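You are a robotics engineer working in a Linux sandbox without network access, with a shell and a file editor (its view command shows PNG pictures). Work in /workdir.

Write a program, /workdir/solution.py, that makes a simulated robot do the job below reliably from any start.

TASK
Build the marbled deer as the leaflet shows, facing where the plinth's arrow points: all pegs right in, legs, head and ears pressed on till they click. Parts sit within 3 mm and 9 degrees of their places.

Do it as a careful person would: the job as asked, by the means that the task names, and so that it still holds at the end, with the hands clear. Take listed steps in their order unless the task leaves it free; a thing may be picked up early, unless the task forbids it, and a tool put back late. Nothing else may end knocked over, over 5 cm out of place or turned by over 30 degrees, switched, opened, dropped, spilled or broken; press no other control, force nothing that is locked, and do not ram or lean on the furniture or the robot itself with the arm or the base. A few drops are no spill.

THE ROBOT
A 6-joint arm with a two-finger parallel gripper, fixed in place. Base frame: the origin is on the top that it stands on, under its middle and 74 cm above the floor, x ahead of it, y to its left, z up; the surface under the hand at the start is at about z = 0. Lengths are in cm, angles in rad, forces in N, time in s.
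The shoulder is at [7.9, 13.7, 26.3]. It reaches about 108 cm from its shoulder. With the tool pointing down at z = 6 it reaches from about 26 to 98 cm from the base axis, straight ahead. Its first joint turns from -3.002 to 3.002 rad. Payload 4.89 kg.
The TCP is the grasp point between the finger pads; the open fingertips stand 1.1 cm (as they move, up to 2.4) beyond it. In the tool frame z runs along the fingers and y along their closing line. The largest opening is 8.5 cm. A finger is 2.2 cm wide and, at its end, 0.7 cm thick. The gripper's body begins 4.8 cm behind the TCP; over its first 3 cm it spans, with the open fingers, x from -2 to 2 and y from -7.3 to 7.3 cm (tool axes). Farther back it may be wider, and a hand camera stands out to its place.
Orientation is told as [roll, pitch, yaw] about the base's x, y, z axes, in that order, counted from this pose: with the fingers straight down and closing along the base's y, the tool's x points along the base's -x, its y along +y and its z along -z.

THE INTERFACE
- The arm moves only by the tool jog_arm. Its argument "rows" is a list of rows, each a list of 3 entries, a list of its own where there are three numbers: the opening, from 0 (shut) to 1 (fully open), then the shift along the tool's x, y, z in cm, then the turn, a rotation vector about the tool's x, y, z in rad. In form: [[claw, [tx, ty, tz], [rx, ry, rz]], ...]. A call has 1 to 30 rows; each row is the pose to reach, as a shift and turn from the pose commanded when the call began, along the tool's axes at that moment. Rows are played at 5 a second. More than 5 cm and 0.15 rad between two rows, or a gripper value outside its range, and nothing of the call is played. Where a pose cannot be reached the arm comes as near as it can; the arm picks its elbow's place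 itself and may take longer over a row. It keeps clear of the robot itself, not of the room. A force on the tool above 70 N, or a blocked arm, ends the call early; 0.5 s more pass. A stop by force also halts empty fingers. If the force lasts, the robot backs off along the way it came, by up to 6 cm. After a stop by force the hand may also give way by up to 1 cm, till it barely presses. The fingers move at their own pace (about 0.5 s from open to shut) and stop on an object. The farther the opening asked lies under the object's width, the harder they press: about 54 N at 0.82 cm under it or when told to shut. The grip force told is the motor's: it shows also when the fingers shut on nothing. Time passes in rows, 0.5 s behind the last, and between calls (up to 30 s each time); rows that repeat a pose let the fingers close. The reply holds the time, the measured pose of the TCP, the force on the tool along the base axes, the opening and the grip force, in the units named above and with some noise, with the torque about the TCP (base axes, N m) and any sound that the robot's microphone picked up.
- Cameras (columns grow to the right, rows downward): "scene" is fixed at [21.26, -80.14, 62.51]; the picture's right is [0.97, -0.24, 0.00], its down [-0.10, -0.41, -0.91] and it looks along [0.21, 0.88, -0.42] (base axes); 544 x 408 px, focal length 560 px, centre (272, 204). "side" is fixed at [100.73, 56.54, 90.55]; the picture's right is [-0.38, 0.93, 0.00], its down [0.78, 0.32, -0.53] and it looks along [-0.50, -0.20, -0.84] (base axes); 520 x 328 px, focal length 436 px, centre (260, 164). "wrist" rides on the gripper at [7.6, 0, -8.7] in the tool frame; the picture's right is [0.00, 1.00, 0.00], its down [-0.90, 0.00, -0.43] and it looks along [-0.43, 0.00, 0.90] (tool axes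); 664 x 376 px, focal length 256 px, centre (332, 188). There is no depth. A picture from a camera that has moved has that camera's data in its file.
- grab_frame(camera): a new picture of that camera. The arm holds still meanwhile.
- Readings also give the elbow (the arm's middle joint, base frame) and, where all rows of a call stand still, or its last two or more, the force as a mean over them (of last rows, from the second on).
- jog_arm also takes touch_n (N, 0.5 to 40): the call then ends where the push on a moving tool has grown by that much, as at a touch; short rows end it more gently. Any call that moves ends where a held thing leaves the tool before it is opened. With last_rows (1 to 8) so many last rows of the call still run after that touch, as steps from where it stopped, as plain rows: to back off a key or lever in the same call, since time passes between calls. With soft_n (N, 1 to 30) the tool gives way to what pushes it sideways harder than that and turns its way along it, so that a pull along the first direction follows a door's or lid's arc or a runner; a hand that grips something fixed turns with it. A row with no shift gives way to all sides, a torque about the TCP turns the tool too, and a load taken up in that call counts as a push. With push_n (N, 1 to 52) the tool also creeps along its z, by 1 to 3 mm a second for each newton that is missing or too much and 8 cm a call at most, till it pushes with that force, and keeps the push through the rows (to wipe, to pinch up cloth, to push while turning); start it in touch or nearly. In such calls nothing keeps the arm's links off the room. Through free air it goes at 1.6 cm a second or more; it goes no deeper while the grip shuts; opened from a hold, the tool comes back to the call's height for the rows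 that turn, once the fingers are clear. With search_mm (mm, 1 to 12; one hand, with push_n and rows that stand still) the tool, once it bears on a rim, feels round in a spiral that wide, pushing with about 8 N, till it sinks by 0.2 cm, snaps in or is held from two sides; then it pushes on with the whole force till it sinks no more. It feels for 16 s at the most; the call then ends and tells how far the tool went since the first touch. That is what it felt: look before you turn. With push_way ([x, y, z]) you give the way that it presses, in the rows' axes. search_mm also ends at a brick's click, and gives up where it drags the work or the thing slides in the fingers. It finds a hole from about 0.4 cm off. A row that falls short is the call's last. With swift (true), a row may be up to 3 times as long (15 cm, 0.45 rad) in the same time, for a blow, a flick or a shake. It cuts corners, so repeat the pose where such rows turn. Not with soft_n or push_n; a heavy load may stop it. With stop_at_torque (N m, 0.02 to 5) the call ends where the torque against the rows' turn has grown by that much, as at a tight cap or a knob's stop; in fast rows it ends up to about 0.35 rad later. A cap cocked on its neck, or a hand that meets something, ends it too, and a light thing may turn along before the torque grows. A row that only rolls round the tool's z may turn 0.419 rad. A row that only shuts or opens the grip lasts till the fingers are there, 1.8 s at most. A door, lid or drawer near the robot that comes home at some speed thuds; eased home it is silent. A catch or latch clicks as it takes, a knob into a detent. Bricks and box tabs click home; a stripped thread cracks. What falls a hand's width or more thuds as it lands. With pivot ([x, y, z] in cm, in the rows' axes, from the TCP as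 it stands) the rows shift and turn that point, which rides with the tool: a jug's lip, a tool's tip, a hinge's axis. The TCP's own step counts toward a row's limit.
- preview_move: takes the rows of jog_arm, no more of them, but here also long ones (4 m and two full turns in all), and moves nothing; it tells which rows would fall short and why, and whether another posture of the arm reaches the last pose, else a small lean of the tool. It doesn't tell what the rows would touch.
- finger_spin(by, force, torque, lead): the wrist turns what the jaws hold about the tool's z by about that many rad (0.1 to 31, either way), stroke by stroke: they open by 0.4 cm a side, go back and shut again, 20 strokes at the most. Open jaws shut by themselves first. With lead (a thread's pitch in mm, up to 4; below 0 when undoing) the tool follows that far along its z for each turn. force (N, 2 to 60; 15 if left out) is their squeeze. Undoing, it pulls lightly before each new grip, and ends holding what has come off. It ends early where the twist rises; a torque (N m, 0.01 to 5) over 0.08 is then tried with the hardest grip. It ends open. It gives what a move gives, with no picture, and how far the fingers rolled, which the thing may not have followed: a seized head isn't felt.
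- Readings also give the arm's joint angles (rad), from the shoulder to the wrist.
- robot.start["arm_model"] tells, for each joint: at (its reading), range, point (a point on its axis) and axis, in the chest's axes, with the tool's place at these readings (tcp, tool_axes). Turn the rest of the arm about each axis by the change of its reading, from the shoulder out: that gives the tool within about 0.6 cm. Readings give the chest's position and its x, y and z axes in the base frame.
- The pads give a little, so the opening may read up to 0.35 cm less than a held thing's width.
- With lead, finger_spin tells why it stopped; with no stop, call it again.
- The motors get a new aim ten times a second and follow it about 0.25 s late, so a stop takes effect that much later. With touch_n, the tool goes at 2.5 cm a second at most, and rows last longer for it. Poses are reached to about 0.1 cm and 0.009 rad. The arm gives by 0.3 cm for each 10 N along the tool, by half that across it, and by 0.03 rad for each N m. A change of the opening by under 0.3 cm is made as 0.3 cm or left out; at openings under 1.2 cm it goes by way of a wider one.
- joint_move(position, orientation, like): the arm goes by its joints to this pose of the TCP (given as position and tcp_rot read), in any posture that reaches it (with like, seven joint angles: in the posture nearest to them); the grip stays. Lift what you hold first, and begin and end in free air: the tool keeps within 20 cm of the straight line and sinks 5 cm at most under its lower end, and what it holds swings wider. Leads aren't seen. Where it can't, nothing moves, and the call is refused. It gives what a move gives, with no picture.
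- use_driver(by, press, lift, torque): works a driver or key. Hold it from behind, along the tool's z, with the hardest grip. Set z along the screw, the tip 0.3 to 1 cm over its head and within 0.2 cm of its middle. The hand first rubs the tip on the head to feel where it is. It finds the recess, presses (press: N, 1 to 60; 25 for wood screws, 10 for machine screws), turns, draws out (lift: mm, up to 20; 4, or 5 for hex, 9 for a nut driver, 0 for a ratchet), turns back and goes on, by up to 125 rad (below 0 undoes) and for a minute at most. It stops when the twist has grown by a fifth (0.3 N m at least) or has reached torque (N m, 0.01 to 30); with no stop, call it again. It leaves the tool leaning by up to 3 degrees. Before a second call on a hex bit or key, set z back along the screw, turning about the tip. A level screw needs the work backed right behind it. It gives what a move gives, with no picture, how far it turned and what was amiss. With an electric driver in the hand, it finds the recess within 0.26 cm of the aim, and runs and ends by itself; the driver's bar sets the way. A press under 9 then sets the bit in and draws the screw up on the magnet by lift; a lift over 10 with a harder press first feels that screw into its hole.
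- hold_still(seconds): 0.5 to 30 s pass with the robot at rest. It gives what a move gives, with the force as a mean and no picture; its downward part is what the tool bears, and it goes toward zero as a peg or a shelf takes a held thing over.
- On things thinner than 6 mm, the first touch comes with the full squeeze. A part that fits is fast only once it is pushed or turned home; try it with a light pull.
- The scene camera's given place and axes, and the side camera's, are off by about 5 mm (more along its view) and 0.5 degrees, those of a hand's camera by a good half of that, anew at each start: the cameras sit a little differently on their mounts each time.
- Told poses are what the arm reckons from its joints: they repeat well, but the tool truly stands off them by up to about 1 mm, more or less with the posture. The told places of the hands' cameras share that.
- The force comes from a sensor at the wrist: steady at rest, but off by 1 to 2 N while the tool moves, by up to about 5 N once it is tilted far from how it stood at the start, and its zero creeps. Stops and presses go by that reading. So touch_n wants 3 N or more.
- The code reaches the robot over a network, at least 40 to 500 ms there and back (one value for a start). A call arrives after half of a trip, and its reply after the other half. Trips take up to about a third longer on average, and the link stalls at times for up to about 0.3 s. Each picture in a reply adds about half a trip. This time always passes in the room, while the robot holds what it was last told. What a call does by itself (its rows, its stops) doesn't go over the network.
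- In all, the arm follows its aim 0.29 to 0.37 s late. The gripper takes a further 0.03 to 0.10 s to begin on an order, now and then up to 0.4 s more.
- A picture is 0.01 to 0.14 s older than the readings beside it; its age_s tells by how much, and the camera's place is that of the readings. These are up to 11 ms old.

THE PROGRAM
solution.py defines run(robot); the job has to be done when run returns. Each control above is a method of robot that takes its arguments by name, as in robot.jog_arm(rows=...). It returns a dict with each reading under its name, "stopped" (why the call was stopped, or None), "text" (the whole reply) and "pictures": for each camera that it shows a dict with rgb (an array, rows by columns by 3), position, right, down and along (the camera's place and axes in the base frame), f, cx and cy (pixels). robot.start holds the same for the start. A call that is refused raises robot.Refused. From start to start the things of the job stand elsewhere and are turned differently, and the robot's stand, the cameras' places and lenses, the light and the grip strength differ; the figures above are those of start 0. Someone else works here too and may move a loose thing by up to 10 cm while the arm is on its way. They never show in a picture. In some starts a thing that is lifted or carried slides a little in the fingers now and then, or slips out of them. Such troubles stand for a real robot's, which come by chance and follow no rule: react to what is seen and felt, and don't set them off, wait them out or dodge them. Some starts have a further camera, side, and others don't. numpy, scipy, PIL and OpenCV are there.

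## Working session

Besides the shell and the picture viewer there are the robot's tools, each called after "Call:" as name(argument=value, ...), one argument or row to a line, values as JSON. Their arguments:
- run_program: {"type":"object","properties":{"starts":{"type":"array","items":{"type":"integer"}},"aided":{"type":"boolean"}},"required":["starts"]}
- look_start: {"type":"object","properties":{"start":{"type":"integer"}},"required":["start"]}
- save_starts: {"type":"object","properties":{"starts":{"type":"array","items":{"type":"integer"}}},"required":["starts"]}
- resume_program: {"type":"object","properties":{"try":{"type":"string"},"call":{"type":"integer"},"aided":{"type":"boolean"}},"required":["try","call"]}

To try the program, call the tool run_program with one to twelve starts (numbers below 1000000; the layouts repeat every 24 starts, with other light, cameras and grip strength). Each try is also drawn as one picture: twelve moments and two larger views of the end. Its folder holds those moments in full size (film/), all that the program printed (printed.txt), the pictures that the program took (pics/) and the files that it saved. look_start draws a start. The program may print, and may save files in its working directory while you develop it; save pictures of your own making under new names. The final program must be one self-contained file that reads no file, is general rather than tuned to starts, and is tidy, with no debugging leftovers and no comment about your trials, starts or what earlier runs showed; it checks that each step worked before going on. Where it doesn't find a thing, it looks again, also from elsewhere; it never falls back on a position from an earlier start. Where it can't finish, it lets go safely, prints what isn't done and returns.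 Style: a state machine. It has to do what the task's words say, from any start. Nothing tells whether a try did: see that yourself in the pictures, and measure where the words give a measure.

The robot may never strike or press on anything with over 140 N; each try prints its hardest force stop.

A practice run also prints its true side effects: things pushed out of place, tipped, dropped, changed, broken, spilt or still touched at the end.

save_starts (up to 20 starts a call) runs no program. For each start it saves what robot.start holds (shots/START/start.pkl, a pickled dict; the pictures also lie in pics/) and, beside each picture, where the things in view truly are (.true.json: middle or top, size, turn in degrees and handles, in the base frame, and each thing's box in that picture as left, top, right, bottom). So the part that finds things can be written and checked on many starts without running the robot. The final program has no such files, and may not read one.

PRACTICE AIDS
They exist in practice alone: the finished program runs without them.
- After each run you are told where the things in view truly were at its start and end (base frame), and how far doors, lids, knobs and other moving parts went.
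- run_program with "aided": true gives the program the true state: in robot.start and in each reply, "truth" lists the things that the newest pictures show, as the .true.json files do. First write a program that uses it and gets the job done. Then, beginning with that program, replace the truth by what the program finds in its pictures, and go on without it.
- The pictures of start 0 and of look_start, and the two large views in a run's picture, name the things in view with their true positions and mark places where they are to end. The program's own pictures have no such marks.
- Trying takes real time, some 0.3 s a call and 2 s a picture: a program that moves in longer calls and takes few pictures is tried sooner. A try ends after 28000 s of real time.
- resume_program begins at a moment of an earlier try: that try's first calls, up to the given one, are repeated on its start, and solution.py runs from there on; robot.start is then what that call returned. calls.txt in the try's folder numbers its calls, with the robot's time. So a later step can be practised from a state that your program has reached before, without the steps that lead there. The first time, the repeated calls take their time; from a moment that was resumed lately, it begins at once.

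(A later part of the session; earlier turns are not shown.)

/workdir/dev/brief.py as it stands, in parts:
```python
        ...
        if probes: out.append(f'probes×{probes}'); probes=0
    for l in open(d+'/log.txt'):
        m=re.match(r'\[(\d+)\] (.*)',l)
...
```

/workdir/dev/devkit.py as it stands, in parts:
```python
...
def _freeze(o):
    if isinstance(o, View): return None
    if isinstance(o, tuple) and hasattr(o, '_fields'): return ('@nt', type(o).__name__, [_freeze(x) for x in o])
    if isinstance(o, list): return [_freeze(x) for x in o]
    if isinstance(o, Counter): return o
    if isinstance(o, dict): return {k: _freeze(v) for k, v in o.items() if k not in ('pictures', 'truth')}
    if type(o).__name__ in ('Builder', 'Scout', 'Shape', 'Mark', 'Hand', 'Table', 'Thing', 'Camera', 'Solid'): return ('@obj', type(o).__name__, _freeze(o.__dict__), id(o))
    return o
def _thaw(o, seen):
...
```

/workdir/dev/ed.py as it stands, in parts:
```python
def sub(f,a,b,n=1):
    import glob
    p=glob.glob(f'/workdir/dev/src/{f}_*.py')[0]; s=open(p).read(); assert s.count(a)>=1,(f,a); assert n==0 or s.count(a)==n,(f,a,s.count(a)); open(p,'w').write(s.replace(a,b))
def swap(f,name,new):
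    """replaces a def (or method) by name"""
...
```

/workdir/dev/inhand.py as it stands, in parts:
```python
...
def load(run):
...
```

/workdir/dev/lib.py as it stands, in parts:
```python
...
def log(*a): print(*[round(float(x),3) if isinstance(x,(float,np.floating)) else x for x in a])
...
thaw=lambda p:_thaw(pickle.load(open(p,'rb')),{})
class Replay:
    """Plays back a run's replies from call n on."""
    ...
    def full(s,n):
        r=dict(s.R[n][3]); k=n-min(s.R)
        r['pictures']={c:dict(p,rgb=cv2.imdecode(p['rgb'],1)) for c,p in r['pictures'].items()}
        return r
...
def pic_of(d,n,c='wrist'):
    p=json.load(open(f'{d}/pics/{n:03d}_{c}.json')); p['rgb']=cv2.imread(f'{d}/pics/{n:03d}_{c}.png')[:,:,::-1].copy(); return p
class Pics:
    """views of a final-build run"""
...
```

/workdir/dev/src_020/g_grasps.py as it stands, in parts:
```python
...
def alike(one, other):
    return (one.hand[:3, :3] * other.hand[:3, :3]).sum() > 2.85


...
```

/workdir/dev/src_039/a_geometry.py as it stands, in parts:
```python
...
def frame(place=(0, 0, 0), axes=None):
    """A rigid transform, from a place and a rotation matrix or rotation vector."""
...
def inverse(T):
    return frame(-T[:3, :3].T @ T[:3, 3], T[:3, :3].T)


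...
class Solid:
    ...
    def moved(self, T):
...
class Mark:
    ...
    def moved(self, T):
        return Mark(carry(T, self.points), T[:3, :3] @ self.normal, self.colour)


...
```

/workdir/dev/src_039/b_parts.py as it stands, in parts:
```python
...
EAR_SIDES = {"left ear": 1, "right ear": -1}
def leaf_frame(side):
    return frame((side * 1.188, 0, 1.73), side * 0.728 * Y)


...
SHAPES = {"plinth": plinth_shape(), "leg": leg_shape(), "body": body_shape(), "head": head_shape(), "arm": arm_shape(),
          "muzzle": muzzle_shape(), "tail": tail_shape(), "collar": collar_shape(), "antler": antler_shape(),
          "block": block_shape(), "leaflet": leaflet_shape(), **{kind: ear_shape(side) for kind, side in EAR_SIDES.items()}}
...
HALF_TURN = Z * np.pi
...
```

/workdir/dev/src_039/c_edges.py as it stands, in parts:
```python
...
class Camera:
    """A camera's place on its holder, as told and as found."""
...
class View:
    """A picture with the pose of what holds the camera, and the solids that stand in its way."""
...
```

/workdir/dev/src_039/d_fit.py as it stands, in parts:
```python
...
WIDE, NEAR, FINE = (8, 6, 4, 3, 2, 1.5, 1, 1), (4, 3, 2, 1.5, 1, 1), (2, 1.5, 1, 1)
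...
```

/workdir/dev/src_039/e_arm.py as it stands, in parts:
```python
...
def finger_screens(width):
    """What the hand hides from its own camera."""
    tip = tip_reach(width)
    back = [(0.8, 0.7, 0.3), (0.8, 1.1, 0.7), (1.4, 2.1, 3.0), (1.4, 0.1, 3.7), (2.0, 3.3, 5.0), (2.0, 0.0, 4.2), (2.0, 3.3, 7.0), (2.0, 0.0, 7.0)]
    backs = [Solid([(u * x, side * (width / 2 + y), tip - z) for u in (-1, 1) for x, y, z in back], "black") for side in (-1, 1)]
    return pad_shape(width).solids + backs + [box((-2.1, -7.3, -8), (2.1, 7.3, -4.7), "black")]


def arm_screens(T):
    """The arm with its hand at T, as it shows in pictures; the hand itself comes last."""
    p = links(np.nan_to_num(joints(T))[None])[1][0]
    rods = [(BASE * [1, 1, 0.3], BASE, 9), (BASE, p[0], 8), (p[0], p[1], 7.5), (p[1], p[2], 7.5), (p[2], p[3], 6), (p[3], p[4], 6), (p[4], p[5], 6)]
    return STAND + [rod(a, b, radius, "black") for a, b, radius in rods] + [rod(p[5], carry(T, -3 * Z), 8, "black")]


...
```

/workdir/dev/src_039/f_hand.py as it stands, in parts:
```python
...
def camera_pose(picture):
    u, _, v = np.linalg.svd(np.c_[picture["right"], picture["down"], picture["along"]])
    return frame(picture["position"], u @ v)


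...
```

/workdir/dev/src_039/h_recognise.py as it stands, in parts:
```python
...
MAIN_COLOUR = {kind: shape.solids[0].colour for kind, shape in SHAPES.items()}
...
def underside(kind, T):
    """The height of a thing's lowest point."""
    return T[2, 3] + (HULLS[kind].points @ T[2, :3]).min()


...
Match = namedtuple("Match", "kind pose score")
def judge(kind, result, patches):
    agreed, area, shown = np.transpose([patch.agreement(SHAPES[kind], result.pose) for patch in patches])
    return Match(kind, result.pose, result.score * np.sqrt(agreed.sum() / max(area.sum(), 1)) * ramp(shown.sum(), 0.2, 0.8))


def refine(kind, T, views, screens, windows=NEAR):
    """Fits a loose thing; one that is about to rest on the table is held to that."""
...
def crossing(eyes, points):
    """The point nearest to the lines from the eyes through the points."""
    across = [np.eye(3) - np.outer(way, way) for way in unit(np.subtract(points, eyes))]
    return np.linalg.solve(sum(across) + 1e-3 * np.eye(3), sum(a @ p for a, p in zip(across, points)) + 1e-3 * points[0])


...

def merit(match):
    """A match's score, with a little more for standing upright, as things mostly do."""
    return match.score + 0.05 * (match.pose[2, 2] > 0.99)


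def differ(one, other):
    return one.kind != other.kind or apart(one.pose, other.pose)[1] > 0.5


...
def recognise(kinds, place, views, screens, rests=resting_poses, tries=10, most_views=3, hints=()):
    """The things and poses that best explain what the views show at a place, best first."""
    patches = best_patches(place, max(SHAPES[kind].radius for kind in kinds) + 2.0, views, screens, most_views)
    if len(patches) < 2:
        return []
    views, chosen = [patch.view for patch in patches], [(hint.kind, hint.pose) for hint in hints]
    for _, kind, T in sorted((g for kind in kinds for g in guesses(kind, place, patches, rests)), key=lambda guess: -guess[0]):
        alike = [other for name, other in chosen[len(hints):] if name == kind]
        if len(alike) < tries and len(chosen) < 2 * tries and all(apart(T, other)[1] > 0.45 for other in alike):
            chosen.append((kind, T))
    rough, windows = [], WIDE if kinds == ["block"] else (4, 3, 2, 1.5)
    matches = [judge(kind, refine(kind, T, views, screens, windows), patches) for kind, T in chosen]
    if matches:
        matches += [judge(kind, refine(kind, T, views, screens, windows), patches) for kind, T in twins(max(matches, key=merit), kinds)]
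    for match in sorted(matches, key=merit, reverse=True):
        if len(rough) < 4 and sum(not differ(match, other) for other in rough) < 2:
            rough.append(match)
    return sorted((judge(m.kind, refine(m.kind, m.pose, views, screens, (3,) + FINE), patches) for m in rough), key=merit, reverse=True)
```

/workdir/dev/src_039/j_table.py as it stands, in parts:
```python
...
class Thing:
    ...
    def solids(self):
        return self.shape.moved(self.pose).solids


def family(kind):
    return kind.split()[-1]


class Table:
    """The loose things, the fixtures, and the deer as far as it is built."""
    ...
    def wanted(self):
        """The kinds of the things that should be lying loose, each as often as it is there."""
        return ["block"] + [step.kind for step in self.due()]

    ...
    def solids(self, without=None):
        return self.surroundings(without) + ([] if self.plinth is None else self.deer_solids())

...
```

View /tmp/m.png

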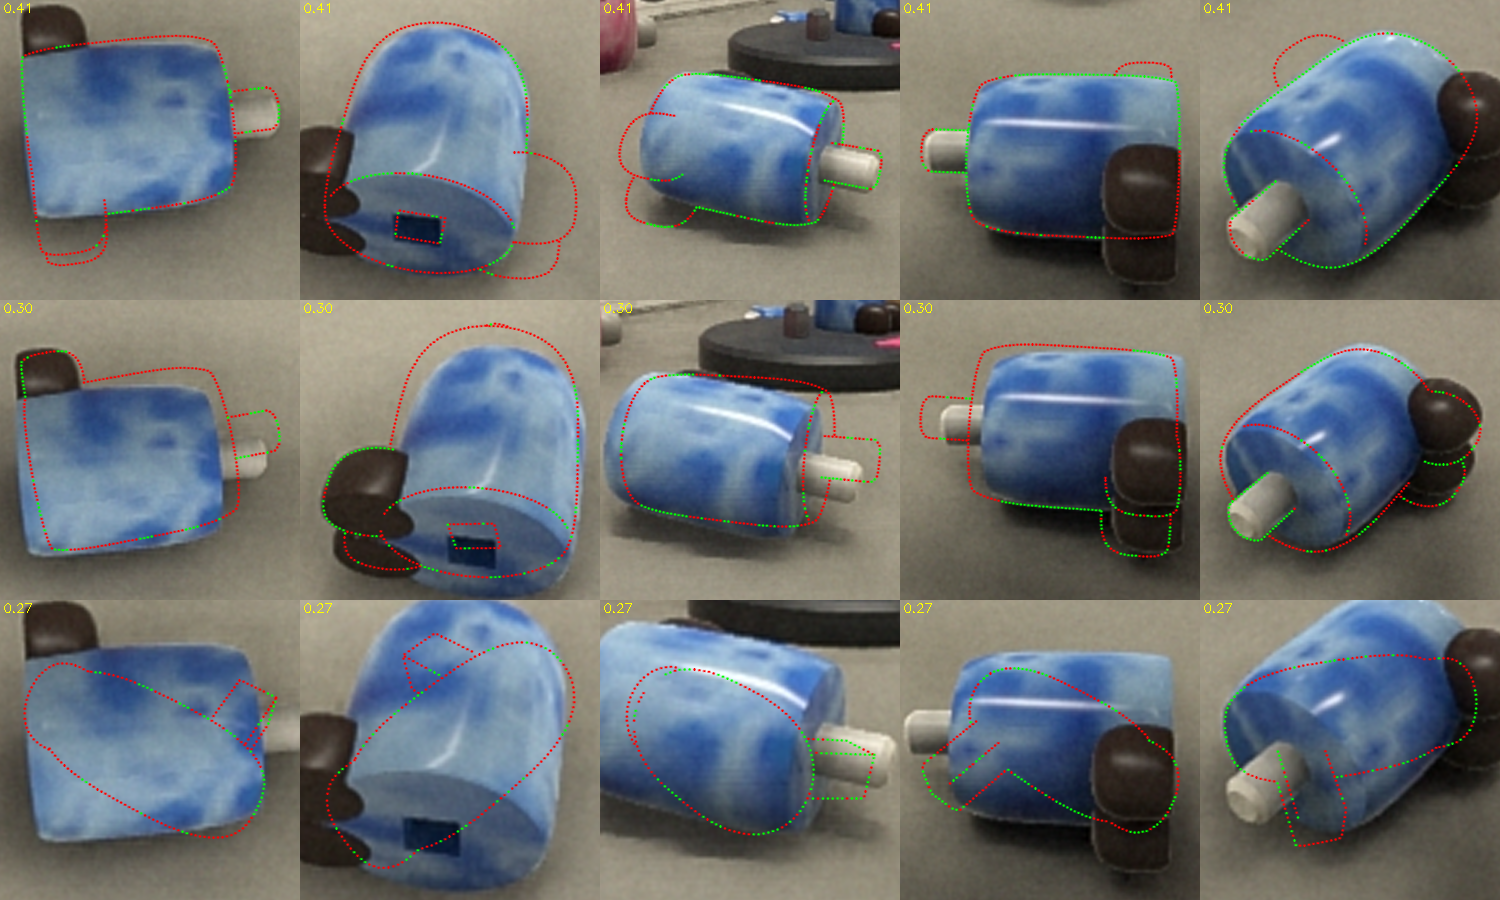

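```bash
cd /workdir; ls runs | tail -75 | tr '\n' ' '; echo; for d in runs/03[1-8]*; do grep -H "inspect " $d/log.txt | awk -v d=$d '{print}' ; done | sed 's/runs\///; s/\/log.txt//' > /tmp/insp.txt; wc -l /tmp/insp.txt; head -3 /tmp/insp.txt; python3 - <<'E'
import re,collections
rows=[]
for l in open('/tmp/insp.txt'):
    m=re.match(r'(\S+?):\[(\d+)[^\]]*\]\s*inspect (.+?) ([\d.]+) \[',l)
    if m: rows.append((m[1],int(m[2]),m[3],float(m[4])))
print(len(rows))
# group consecutive
G=[]
for r in rows:
    if G and G[-1][-1][0]==r[0] and r[1]-G[-1][-1][1]<8: G[-1].append(r)
    else: G.append([r])
by=collections.defaultdict(list)
for g in G: by[g[-1][2]].append(g)
for k,gs in by.items():
    print(k,len(gs),'multi',sum(len(g)>1 for g in gs),'final<.75',[(g[0][0][4:],g[0][1],[round(x[3],2) for x in g]) for g in gs if g[-1][3]<.75 or (g[0][3]<.7)])
E
```

```text
026_start123 026_start124 026_start127 026_start128 026_start129 026_start130 026_start131 026_start132 026_start133 027_start122 027_start127 027_start130 027_start132 028_start134 028_start135 028_start136 028_start137 028_start138 028_start139 028_start140 028_start141 028_start142 028_start143 029_start136 030_start136 031_start129 031_start133 031_start136 031_start140 031_start143 031_start144 031_start145 031_start146 032_start144 033_start147 033_start148 033_start149 033_start150 033_start151 033_start152 033_start154 033_start170 034_start151 035_start155 035_start156 035_start158 035_start159 035_start161 035_start162 035_start163 035_start165 035_start166 035_start170 036_start165 037_start165 038_start192 038_start193 038_start197 038_start201 038_start202 038_start205 038_start212 038_start215 039_start218 039_start219 039_start220 039_start222 039_start223 039_start224 039_start227 039_start228 039_start230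 039_start232 039_start236 039_start237 
5272 /tmp/insp.txt
031_start129:[131] inspect leg 0.882 [ 1.   -0.01 -0.07  1.78] [('leg', 0.54, 0.1)]
031_start129:[173] inspect leg 0.875 [ 0.01 -0.    1.   -0.05] [('leg', 0.64, 1.0)]
031_start129:[216] inspect body 0.843 [ 0.    0.    1.   -0.02] [('body', 0.84, 1.0)]
5272
leg 91 multi 22 final<.75 [('start170', 155, [0.64, 0.66, 0.63, 0.64, 0.91]), ('start156', 341, [0.65, 0.64, 0.68, 0.67]), ('start156', 450, [0.69, 0.71, 0.8])]
body 36 multi 29 final<.75 [('start165', 210, [0.67, 0.67, 0.72, 0.71])]
arm 77 multi 1 final<.75 []
tail 38 multi 10 final<.75 [('start133', 378, [0.69, 0.66, 0.64, 0.66]), ('start140', 498, [0.74, 0.71, 0.7, 0.63]), ('start150', 298, [0.73, 0.72, 0.71, 0.71]), ('start156', 634, [0.74, 0.73, 0.71, 0.69]), ('start158', 298, [0.74, 0.74, 0.7, 0.68]), ('start193', 682, [0.75, 0.74, 0.73, 0.68]), ('start205', 452, [0.67, 0.65, 0.63, 0.66])]
collar 40 multi 13 final<.75 [('start136', 159, [0.07]), ('start166', 412, [0.37, 0.23])]
head 39 multi 36 final<.75 [('start165', 425, [0.84, 0.81, 0.76, 0.72])]
left ear 112 multi 25 final<.75 [('start165', 787, [0.33, 0.28]), ('start165', 935, [0.34, 0.29]), ('start165', 1233, [0.01])]
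right ear 127 multi 4 final<.75 [('start149', 753, [0.0]), ('start149', 805, [0.0]), ('start170', 91, [0.71, 0.68, 0.64, 0.66]), ('start159', 87, [0.61, 0.61, 0.59, 0.58]), ('start165', 1083, [0.02]), ('start165', 1371, [0.01]), ('start193', 980, [0.14])]
antler 79 multi 5 final<.75 [('start144', 797, [0.71, 0.73, 0.71, 0.74]), ('start144', 1102, [0.6, 0.52, 0.59, 0.57]), ('start144', 1261, [0.51, 0.43, 0.36, 0.51]), ('start144', 927, [0.73, 0.7, 0.65, 0.65])]
muzzle 50 multi 28 final<.75 [('start129', 1162, [0.55, 0.63, 0.62, 0.65]), ('start136', 791, [0.73, 0.74, 0.7, 0.72]), ('start143', 841, [0.8, 0.67, 0.68, 0.68]), ('start146', 803, [0.77, 0.75, 0.71, 0.7]), ('start148', 793, [0.73, 0.67, 0.7, 0.68]), ('start148', 832, [0.35, 0.29]), ('start152', 750, [0.77, 0.72, 0.71, 0.71]), ('start156', 1417, [0.28]), ('start158', 809, [0.75, 0.7, 0.67, 0.66]), ('start165', 1337, [0.75, 0.7, 0.67, 0.67]), ('start165', 1365, [0.43, 0.46, 0.52, 0.5]), ('start165', 1417, [0.76, 0.73, 0.71, 0.71])]
```

```bash
cd /workdir; head -40 dev/cases.py; cat dev/ed.py; awk -F'[][]' '$2>=140 && $2<=172' runs/033_start170/log.txt | cut -c1-170; ls runs/033_start170/k* | head -5; awk -F'[][]' '$2>=330 && $2<=365' runs/035_start156/log.txt | cut -c1-170
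```

```text
"""cases.py RUN : replays a run with its own solution.py and stores its in-hand cases"""
import sys,pickle,os,cv2,numpy as np,glob
run=sys.argv[1]; d=f'/workdir/runs/{run}'; os.makedirs('/tmp/c_'+run,exist_ok=True); os.chdir('/tmp/c_'+run)
exec(open(d+'/solution.py').read())
R={}
with open(d+'/replies.pkl','rb') as f:
    while True:
        try: r=pickle.load(f); R[r[0]]=r
        except EOFError: break
def full(n):
    r=dict(R[n][3]); r['pictures']={c:dict(p,rgb=cv2.imdecode(p['rgb'],1)) for c,p in r['pictures'].items()}; return r
class RP:
    start=full(0)
    def __getattr__(s,name):
        def call(**kw):
            _STATE['n']+=1; n=_STATE['n']
            if n not in R or R[n][1]!=name: done(f'diverged at {n}')
            return full(n)
        return call
OUT=[]
def snap(*a): pass
def keep(*a): pass
_f=Builder.find_in_hand; _g=Builder.grip
def g(s,*a):
    _g(s,*a); s.first=s.held.pose; s.gripn=_STATE['n']
def f(s,view):
    v=view[-1] if isinstance(view,list) else view
    deer=s.table.deer([n for n in s.table.built if n!=s.step.name]).moved(s.table.plinth).moved(inverse(v.holder))
    c=dict(n=_STATE['n'],grip=s.gripn,kind=s.held.kind,first=s.first,pivot=s.grasp.centre,width=s.hand.width,holder=v.holder,deer=_freeze(deer.solids) if np.linalg.norm(deer.middle)<30 else [])
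    OUT.append(c); _f(s,view); c['found']=s.held.pose
Builder.find_in_hand=f; Builder.grip=g
def done(why):
    pickle.dump((OUT,b.hand.camera.told,b.hand.camera.mount),open(d+'/cases.pkl','wb')); print(run,why,len(OUT)); sys.stdout.flush(); os._exit(0)
b=Builder(RP()); MOST_TROUBLES=3
b.run(b.survey); done('end')
def sub(f,a,b,n=1):
    import glob
    p=glob.glob(f'/workdir/dev/src/{f}_*.py')[0]; s=open(p).read(); assert s.count(a)>=1,(f,a); assert n==0 or s.count(a)==n,(f,a,s.count(a)); open(p,'w').write(s.replace(a,b))
def swap(f,name,new):
    """replaces a def (or method) by name"""
    import glob,re
    p=glob.glob(f'/workdir/dev/src/{f}_*.py')[0]; L=open(p).read().split('\n')
    i=[k for k,l in enumerate(L) if re.match(rf'\s*def {name}\(',l)]; assert len(i)==1,(name,i); i=i[0]
    ind=len(L[i])-len(L[i].lstrip()); j=i+1
    while j<len(L) and (not L[j].strip() or len(L[j])-len(L[j].lstrip())>ind): j+=1
    while not L[j-1].strip(): j-=1
    L[i:j]=new.strip('\n').split('\n') if new.strip() else []; open(p,'w').write('\n'.join(L))
[140] inspect left ear 0.851 [-0.17  0.98  0.09  0.61] [('right ear', 0.64, -0.2)]
[140]    next to block 0.881 380.0 [-0.01 -0.09  0.07 -0.    0.    0.  ]
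[140]    next to antler 0.766 323.0 [-0.03  0.02  0.1   0.01  0.01  0.01]
[140]    next to arm 0.955 301.0 [-0.01 -0.06  0.03 -0.    0.    0.  ]
[140] at ease left ear inf False
[142] nudge [ -8.999 -10.725  -0.   ] 0.3 0.3
[155] inspect right ear 0.635 [0.07 0.98 0.17 0.34] [('right ear', 0.51, -0.3)]
[158] inspect right ear 0.658 [0.1  0.97 0.2  0.31] [('right ear', 0.65, -0.2)]
[162] inspect right ear 0.628 [-0.1   0.98 -0.2   0.76] [('right ear', 0.62, 0.2)]
[166] inspect right ear 0.64 [-0.1   0.97 -0.2   0.74] [('right ear', 0.59, 0.2)]
[166]    next to block 0.899 1377.0 [ 0.03 -0.07 -0.04  0.    0.   -0.  ]
[166]    next to antler 0.824 530.0 [ 0.02 -0.06  0.    0.   -0.    0.01]
[166]    next to antler 0.771 455.0 [-0.    0.04 -0.1  -0.   -0.01 -0.02]
[166] at ease right ear 4.435 True
[166] ===== left leg  766
runs/033_start170/k0084_left_leg.pkl
runs/033_start170/k0132_left_leg.pkl
runs/033_start170/k0166_left_leg.pkl
runs/033_start170/k0207_right_leg.pkl
runs/033_start170/k0255_body.pkl
[332] spot blue [53. 26.  2.] [('leg', 0.69, 0.0), ('leg', 0.56, 0.0)]
[332] spot white [52. 21.  2.] [('muzzle', 0.73, -1.0), ('muzzle', 0.65, 1.0)]
[335] spot white [42. 46.  2.] [('tail', 0.27, 1.0), ('muzzle', 0.27, 1.0)]
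[341] inspect leg 0.649 [-1.   -0.04  0.02  1.6 ] [('leg', 0.62, 0.0)]
[344] inspect leg 0.643 [0.82 0.57 0.   1.65] [('leg', 0.64, -0.0)]
[349] inspect leg 0.68 [-1.   -0.06 -0.    1.67] [('leg', 0.65, 0.0)]
[352] inspect leg 0.668 [-1.   -0.07 -0.    1.68] [('leg', 0.65, 0.0)]
[352]    next to tail 0.908 454.0 [-0.04  0.   -0.01  0.   -0.   -0.01]
[352]    next to muzzle 0.908 480.0 [ 0.06  0.08  0.03  0.04 -0.06  0.03]
[352] stopover 6.74 12.063 [-0.11 -0.03  0.99  0.19]
[356] grasp 6.7 width 3.947 line [-0.5  0.9  0. ] along [ 0.6  0.3 -0.8] lean 0.958
[357] before grip 0.664 166.0 [ 0.029 -0.072  0.067]
[360] touched down -0.109
[363] gripped -0.477
[363] TROUBLE pick the fingers did not close on the leg as they should
```

```bash
cd /workdir; cat > /tmp/mk.py <<'E'
exec(open('/workdir/dev/lib.py').read())
import re,random
OUT=[]
random.seed(1)
for d in sorted(glob.glob('/workdir/runs/03[1358]_*')):
    L=open(d+'/log.txt').read().split('\n'); G=[]; last=None
    for i,l in enumerate(L):
        m=re.match(r'\[(\d+)\] inspect (.+?) ([\d.]+) \[',l)
        if m:
            r=(int(m[1]),m[2],float(m[3]))
            if last==i-1: G[-1].append(r)
            else: G.append([r])
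            last=i
    ks=sorted(glob.glob(d+'/k*.pkl')); rp=None
    for g in G:
        low=min(x[2] for x in g)<.75 and max(x[2] for x in g)>.4
        if not (low and g[-1][1] not in('tail','muzzle') or random.random()<(.25 if g[-1][1]=='leg' else .07)): continue
        k=[f for f in ks if int(os.path.basename(f)[1:5])<=g[0][0]]
        if not k: continue
        rp=rp or Replay(os.path.basename(d))
        try: b=thaw(k[-1])
        except Exception as e: print(e); continue
        ns=[n for n in sorted(rp.R) if 'wrist' in rp.R[n][3]['pictures']]
        first=max(n for n in ns if n<g[0][0]); use=[first]+[x[0] for x in g]
        pics=[rp.full(n)['pictures']['wrist'] for n in use]
        P=[camera_pose(p)@inverse(b.hand.camera.told)@b.hand.camera.mount for p in pics]
        place=crossing([p[:3,3] for p in P],[p[:3,3]+p[:3,2]*10 for p in P])
        t=b.table; near=[x for x in t.things if family(x.kind)==family(g[-1][1])]
        part=min(near,key=lambda x:np.linalg.norm(x.place-place)) if near else None
        kinds=sorted({kd for kd in t.wanted() if MAIN_COLOUR[kd]==MAIN_COLOUR[g[-1][1]]}|{g[-1][1]})
        OUT.append(dict(name=f'{os.path.basename(d)[4:]}@{g[0][0]}',kind=g[-1][1],scores=[x[2] for x in g],pics=pics,told=b.hand.camera.told,mount=b.hand.camera.mount,place=place,kinds=kinds,screens=_freeze(t.solids(part))))
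P=Pics('039_start222'); mount,_=pickle.load(open('/tmp/c222.pkl','rb'))
for ns in ((186,189),(186,189,194),(186,189,194,200),(186,189,194,200,204)):
    OUT.append(dict(name='222',kind='leg',scores=[],pics=[pic_of(P.d,n) for n in ns],told=P.camera.told,mount=mount,place=np.array([38.823,14.037,1.485]),kinds=['arm','left ear','leg','right ear'],screens=_freeze([])))
pickle.dump(OUT,open('/workdir/dev/rec_cases.pkl','wb')); print(len(OUT))
E
OMP_NUM_THREADS=1 python3 /tmp/mk.py
cat > dev/recbench.py <<'E'
exec(open('/workdir/dev/lib.py').read())
C=pickle.load(open('/workdir/dev/rec_cases.pkl','rb')); part,parts=int(sys.argv[2]),int(sys.argv[3]); R={}
def case_views(c):
    cam=Camera(c['told']); cam.mount=c['mount']; V=[]
    for p in c['pics']:
        H=camera_pose(p)@inverse(cam.told); V.append(View(p,H,cam,[s.moved(H) for s in finger_screens(8.5)]+arm_screens(H)[:-1]))
    return V
for i,c in enumerate(C):
    if i%parts!=part: continue
    V=case_views(c); t=time.process_time()
    ms=recognise(c['kinds'],c['place'],V,_thaw(c['screens'],{}),most_views=len(V))
    R[i]=([(m.kind,m.pose,m.score) for m in ms],time.process_time()-t)
pickle.dump(R,open(f'/tmp/rec_{sys.argv[1]}_{part}.pkl','wb'))
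E
export OMP_NUM_THREADS=1; time (python3 dev/recbench.py old 0 2 & python3 dev/recbench.py old 1 2; wait)
```

```text
Traceback (most recent call last):
  File "/tmp/mk.py", line 25, in <module>
    pics=[rp.full(n)['pictures']['wrist'] for n in use]
          ~~~~~~~^^^
  File "<string>", line 38, in full
KeyError: 824
Traceback (most recent call last):
  File "/workdir/dev/recbench.py", line 2, in <module>
    C=pickle.load(open('/workdir/dev/rec_cases.pkl','rb')); part,parts=int(sys.argv[2]),int(sys.argv[3]); R={}
                  ~~~~^^^^^^^^^^^^^^^^^^^^^^^^^^^^^^^^^^^
FileNotFoundError: [Errno 2] No such file or directory: '/workdir/dev/rec_cases.pkl'
Traceback (most recent call last):
  File "/workdir/dev/recbench.py", line 2, in <module>
    C=pickle.load(open('/workdir/dev/rec_cases.pkl','rb')); part,parts=int(sys.argv[2]),int(sys.argv[3]); R={}
                  ~~~~^^^^^^^^^^^^^^^^^^^^^^^^^^^^^^^^^^^
FileNotFoundError: [Errno 2] No such file or directory: '/workdir/dev/rec_cases.pkl'

real	0m0.473s
user	0m0.714s
sys	0m0.104s
```

```bash
cd /workdir; sed -i 's/        pics=\[rp.full/        if not all(n in ns for n in use): continue\n        pics=[rp.full/' /tmp/mk.py; export OMP_NUM_THREADS=1; python3 /tmp/mk.py && time (python3 dev/recbench.py old 0 2 & python3 dev/recbench.py old 1 2; wait)
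```

```text
80
real	1m20.106s
user	2m32.831s
sys	0m0.301s
```

```bash
cd /workdir; cat > /tmp/e.py <<'E'
from ed import *
swap('h','twins','''
def core(kind):
    """The frame of a part's main solid."""
    return leaf_frame(EAR_SIDES[kind]) if kind in EAR_SIDES else frame(SHAPES[kind].solids[0].middle)


def twins(match, kinds):
    """The parts of a match's family that have their main solid where it has, whichever way round."""
    flips = [0 * Z, HALF_TURN] + [X * np.pi, Y * np.pi] * (match.kind not in EAR_SIDES)
    starts = [(kind, match.pose @ core(match.kind) @ frame(axes=flip) @ inverse(core(kind)))
              for kind in kinds if family(kind) == family(match.kind) for flip in flips]
    return [(kind, T) for kind, T in starts if underside(kind, T) > -0.9]


def leaders(matches, count, alike):
    """The best matches, with at most so many that are alike."""
    chosen = []
    for match in sorted(matches, key=merit, reverse=True):
        if len(chosen) < count and sum(not differ(match, other) for other in chosen) < alike:
            chosen.append(match)
    return chosen
''')
sub('h','''    rough, windows = [], WIDE if kinds == ["block"] else (4, 3, 2, 1.5)
    matches = [judge(kind, refine(kind, T, views, screens, windows), patches) for kind, T in chosen]
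    if matches:
        matches += [judge(kind, refine(kind, T, views, screens, windows), patches) for kind, T in twins(max(matches, key=merit), kinds)]
    for match in sorted(matches, key=merit, reverse=True):
        if len(rough) < 4 and sum(not differ(match, other) for other in rough) < 2:
            rough.append(match)
    return sorted((judge(m.kind, refine(m.kind, m.pose, views, screens, (3,) + FINE), patches) for m in rough), key=merit, reverse=True)''',
'''
    def fitted(starts, windows):
        return [judge(kind, refine(kind, T, views, screens, windows), patches) for kind, T in starts]

    matches = fitted(chosen, WIDE if kinds == ["block"] else (4, 3, 2, 1.5))
    if matches and kinds not in (["block"], ["plinth"]):
        doubt = max(match.score for match in matches) < 0.8
        matches += fitted([twin for match in leaders(matches, 3 if doubt else 1, 1) for twin in twins(match, kinds)], (9, 7, 5, 3, 2, 1.5))
    return sorted(fitted([(match.kind, match.pose) for match in leaders(matches, 4, 2)], (3,) + FINE), key=merit, reverse=True)''')
sub('j','''def family(kind):
    return kind.split()[-1]


''','')
sub('h','''def merit(match):''','''def family(kind):
    return kind.split()[-1]


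def merit(match):''')
E
PYTHONPATH=dev python3 /tmp/e.py; export OMP_NUM_THREADS=1; time (python3 dev/recbench.py new 0 2 & python3 dev/recbench.py new 1 2; wait)
cat > dev/reccmp.py <<'E'
exec(open('/workdir/dev/lib.py').read())
C=pickle.load(open('/workdir/dev/rec_cases.pkl','rb'))
def ld(n):
    R={}
    for f in glob.glob(f'/tmp/rec_{n}_*.pkl'): R.update(pickle.load(open(f,'rb')))
    return R
A,B=ld(sys.argv[1]),ld(sys.argv[2])
print('time',sum(a[1] for a in A.values()),sum(a[1] for a in B.values()))
for i,c in enumerate(C):
    a,b=A[i][0],B[i][0]
    if not a or not b: print(i,c['name'],'none'); continue
    df=differ(Match(*a[0]),Match(*b[0]))
    if df or abs(a[0][2]-b[0][2])>.04 or b[0][2]<.72:
        print(i,c['name'],c['kind'],np.round(c['scores'],2),'|',a[0][0],round(a[0][2],2),'|',b[0][0],round(b[0][2],2),b[0][1][2].round(2),'DIFF' if df else '',[(m[0],round(float(m[2]),2)) for m in b[1:] if differ(Match(*m),Match(*b[0]))][:1])
E
python3 dev/reccmp.py old new
```

```text
time 150.714164106 180.69013393900002
7 start133@754 antler [0.87] | antler 0.28 | antler 0.28 [ 0.88  0.48 -0.01  0.56]  [('antler', 0.17)]
8 start136@755 antler [0.77] | antler 0.22 | antler 0.23 [-0.89  0.02  0.45  0.6 ]  [('antler', 0.22)]
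11 start140@707 right ear [0.88] | right ear 0.23 | right ear 0.23 [0.72 0.27 0.64 0.98]  [('right ear', 0.21)]
16 start144@797 antler [0.71 0.73 0.72 0.74] | antler 0.39 | antler 0.41 [-0.95 -0.14  0.27  0.92]  [('antler', 0.37)]
17 start144@1102 antler [0.6  0.52 0.59 0.57] | antler 0.42 | antler 0.56 [-0.8   0.54  0.26  1.01]  [('antler', 0.34)]
18 start144@1261 antler [0.51 0.44 0.36 0.51] | antler 0.33 | antler 0.35 [-0.94  0.1   0.33  0.91]  [('antler', 0.28)]
35 start149@986 antler [0.87] | antler 0.23 | antler 0.3 [-0.86 -0.13  0.48  0.52] DIFF [('antler', 0.24)]
40 start152@714 antler [0.82] | antler 0.19 | antler 0.2 [ 0.93 -0.35 -0.03  0.65] DIFF [('antler', 0.19)]
41 start152@750 muzzle [0.77 0.72 0.71 0.71] | muzzle 0.71 | muzzle 0.71 [ 0.    0.    1.   -0.03]  [('muzzle', 0.7)]
43 start170@91 right ear [0.71 0.68 0.64 0.66] | right ear 0.66 | right ear 0.66 [0.18 0.98 0.08 0.99]  [('left ear', 0.5)]
44 start170@155 right ear [0.64 0.66 0.63 0.64] | right ear 0.54 | left ear 0.88 [-0.2   0.97  0.1   0.59] DIFF [('right ear', 0.63)]
47 start155@448 arm [0.71 0.77] | arm 0.68 | arm 0.76 [-0.99 -0.14 -0.01  1.01]  [('arm', 0.67)]
48 start156@341 leg [0.65 0.64 0.68 0.67] | leg 0.62 | leg 0.9 [-0.86 -0.52 -0.    1.66] DIFF [('leg', 0.65)]
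49 start156@450 leg [0.69 0.71 0.8 ] | leg 0.7 | leg 0.87 [-0.86 -0.51  0.    1.61]  [('leg', 0.62)]
51 start158@584 right ear [0.81] | right ear 0.2 | right ear 0.27 [0.78 0.29 0.56 1.25]  [('right ear', 0.2)]
52 start158@765 antler [0.73 0.73 0.75] | antler 0.1 | antler 0.15 [ 0.05 -0.99  0.15 -0.06]  [('antler', 0.14)]
53 start159@87 right ear [0.61 0.61 0.59 0.58] | right ear 0.58 | right ear 0.58 [-0.77 -0.47 -0.44  1.19]  [('left ear', 0.53)]
58 start165@210 body [0.67 0.67 0.72 0.71] | body 0.71 | body 0.71 [ 0.   -0.    1.   -0.05]  [('body', 0.61)]
59 start165@435 head [0.72] | head 0.63 | head 0.63 [ 0.    0.01  1.   -0.06]  [('head', 0.57)]
75 start215@841 antler [0.85] | antler 0.38 | antler 0.46 [ 0.02  1.   -0.02  0.67] DIFF [('antler', 0.44)]
77 222 leg [] | leg 0.53 | leg 0.88 [ 1.   -0.01 -0.07  1.74] DIFF [('leg', 0.53)]
79 222 leg [] | leg 0.4 | leg 0.9 [ 1.   -0.01 -0.07  1.74] DIFF [('leg', 0.57)]
real	1m35.014s
user	3m2.839s
sys	0m0.490s
```

```bash
cd /workdir; cat runs/039_start219/printed.txt; awk '$1>=520' runs/039_start219/calls.txt | awk '{printf "%s:%s ", $1,substr($4,1,1)}' | sed 's/ [0-9]*:j/./g; s/ [0-9]*:p//g' | fold -w 200; ls runs/039_start219/pics | grep png | tail -175 | cut -d_ -f1 | tr '\n' ' '
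```

```text
right ear: the right ear can't be made out where it was
Not done: right ear, left antler, right antler, muzzle
520:j 521:g.. 525:g....... 533:g... 538:g. 540:g.. 543:g............ 556:g. 559:g. 562:g. 565:g....... 575:g. 578:g.. 583:g. 586:g. 589:g.... 595:g.. 599:g. 602:g.. 606:g... 611:g. 614:g. 617:g.. 621:
g........ 630:g... 635:g....... 644:g. 647:g.. 651:g....... 659:g. 662:g...... 670:g. 673:g. 676:g....... 684:g. 687:g...... 695:g. 698:g. 701:g....... 709:g. 712:g...... 720:g. 723:g. 726:g....... 73
4:g. 737:g...... 745:g. 748:g. 751:g....... 759:g. 762:g....... 771:g. 774:g.. 778:g........ 787:g. 790:g...... 798:g. 801:g.. 805:g....... 813:g. 816:g...... 824:g. 827:g. 830:g........ 839:g. 842:g.
..... 850:g. 853:g. 856:g....... 864:g. 867:g...... 875:g. 878:g. 881:g........ 890:g. 893:g...... 901:g. 904:g. 907:g....... 915:g. 918:g....... 927:g. 930:g. 933:g....... 941:g. 944:g....... 953:g. 
956:g. 959:g........ 968:g. 971:g....... 980:g. 983:g. 986:g........ 995:g. 998:g....... 1007:g. 1010:g. 107 112 115 120 123 126 130 134 146 149 153 156 159 166 171 173 178 191 195 198 201 206 214 220 222 225 236 240 243 246 249 255 258 265 271 273 277 287 290 293 296 301 308 313 315 318 327 331 334 337 340 348 352 354 358 384 387 390 393 396 406 410 412 416 435 439 442 445 448 458 462 464 467 476 481 484 487 490 493 499 503 505 508 529 532 536 539 543 552 556 565 568 573 581 586 588 591 605 608 611 614 624 627 633 636 639 645 649 652 656 661 664 668 672 681 686 696 699 703 711 714 722 725 729 737 740 748 751 754 762 765 774 777 780 788 791 799 802 805 814 817 826 829 833 842 845 853 856 861 869 872 880 883 886 895 898 906 910 913 921 924 932 935 938 947 950 959 962 965 973 976 985 988 991 999 
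```

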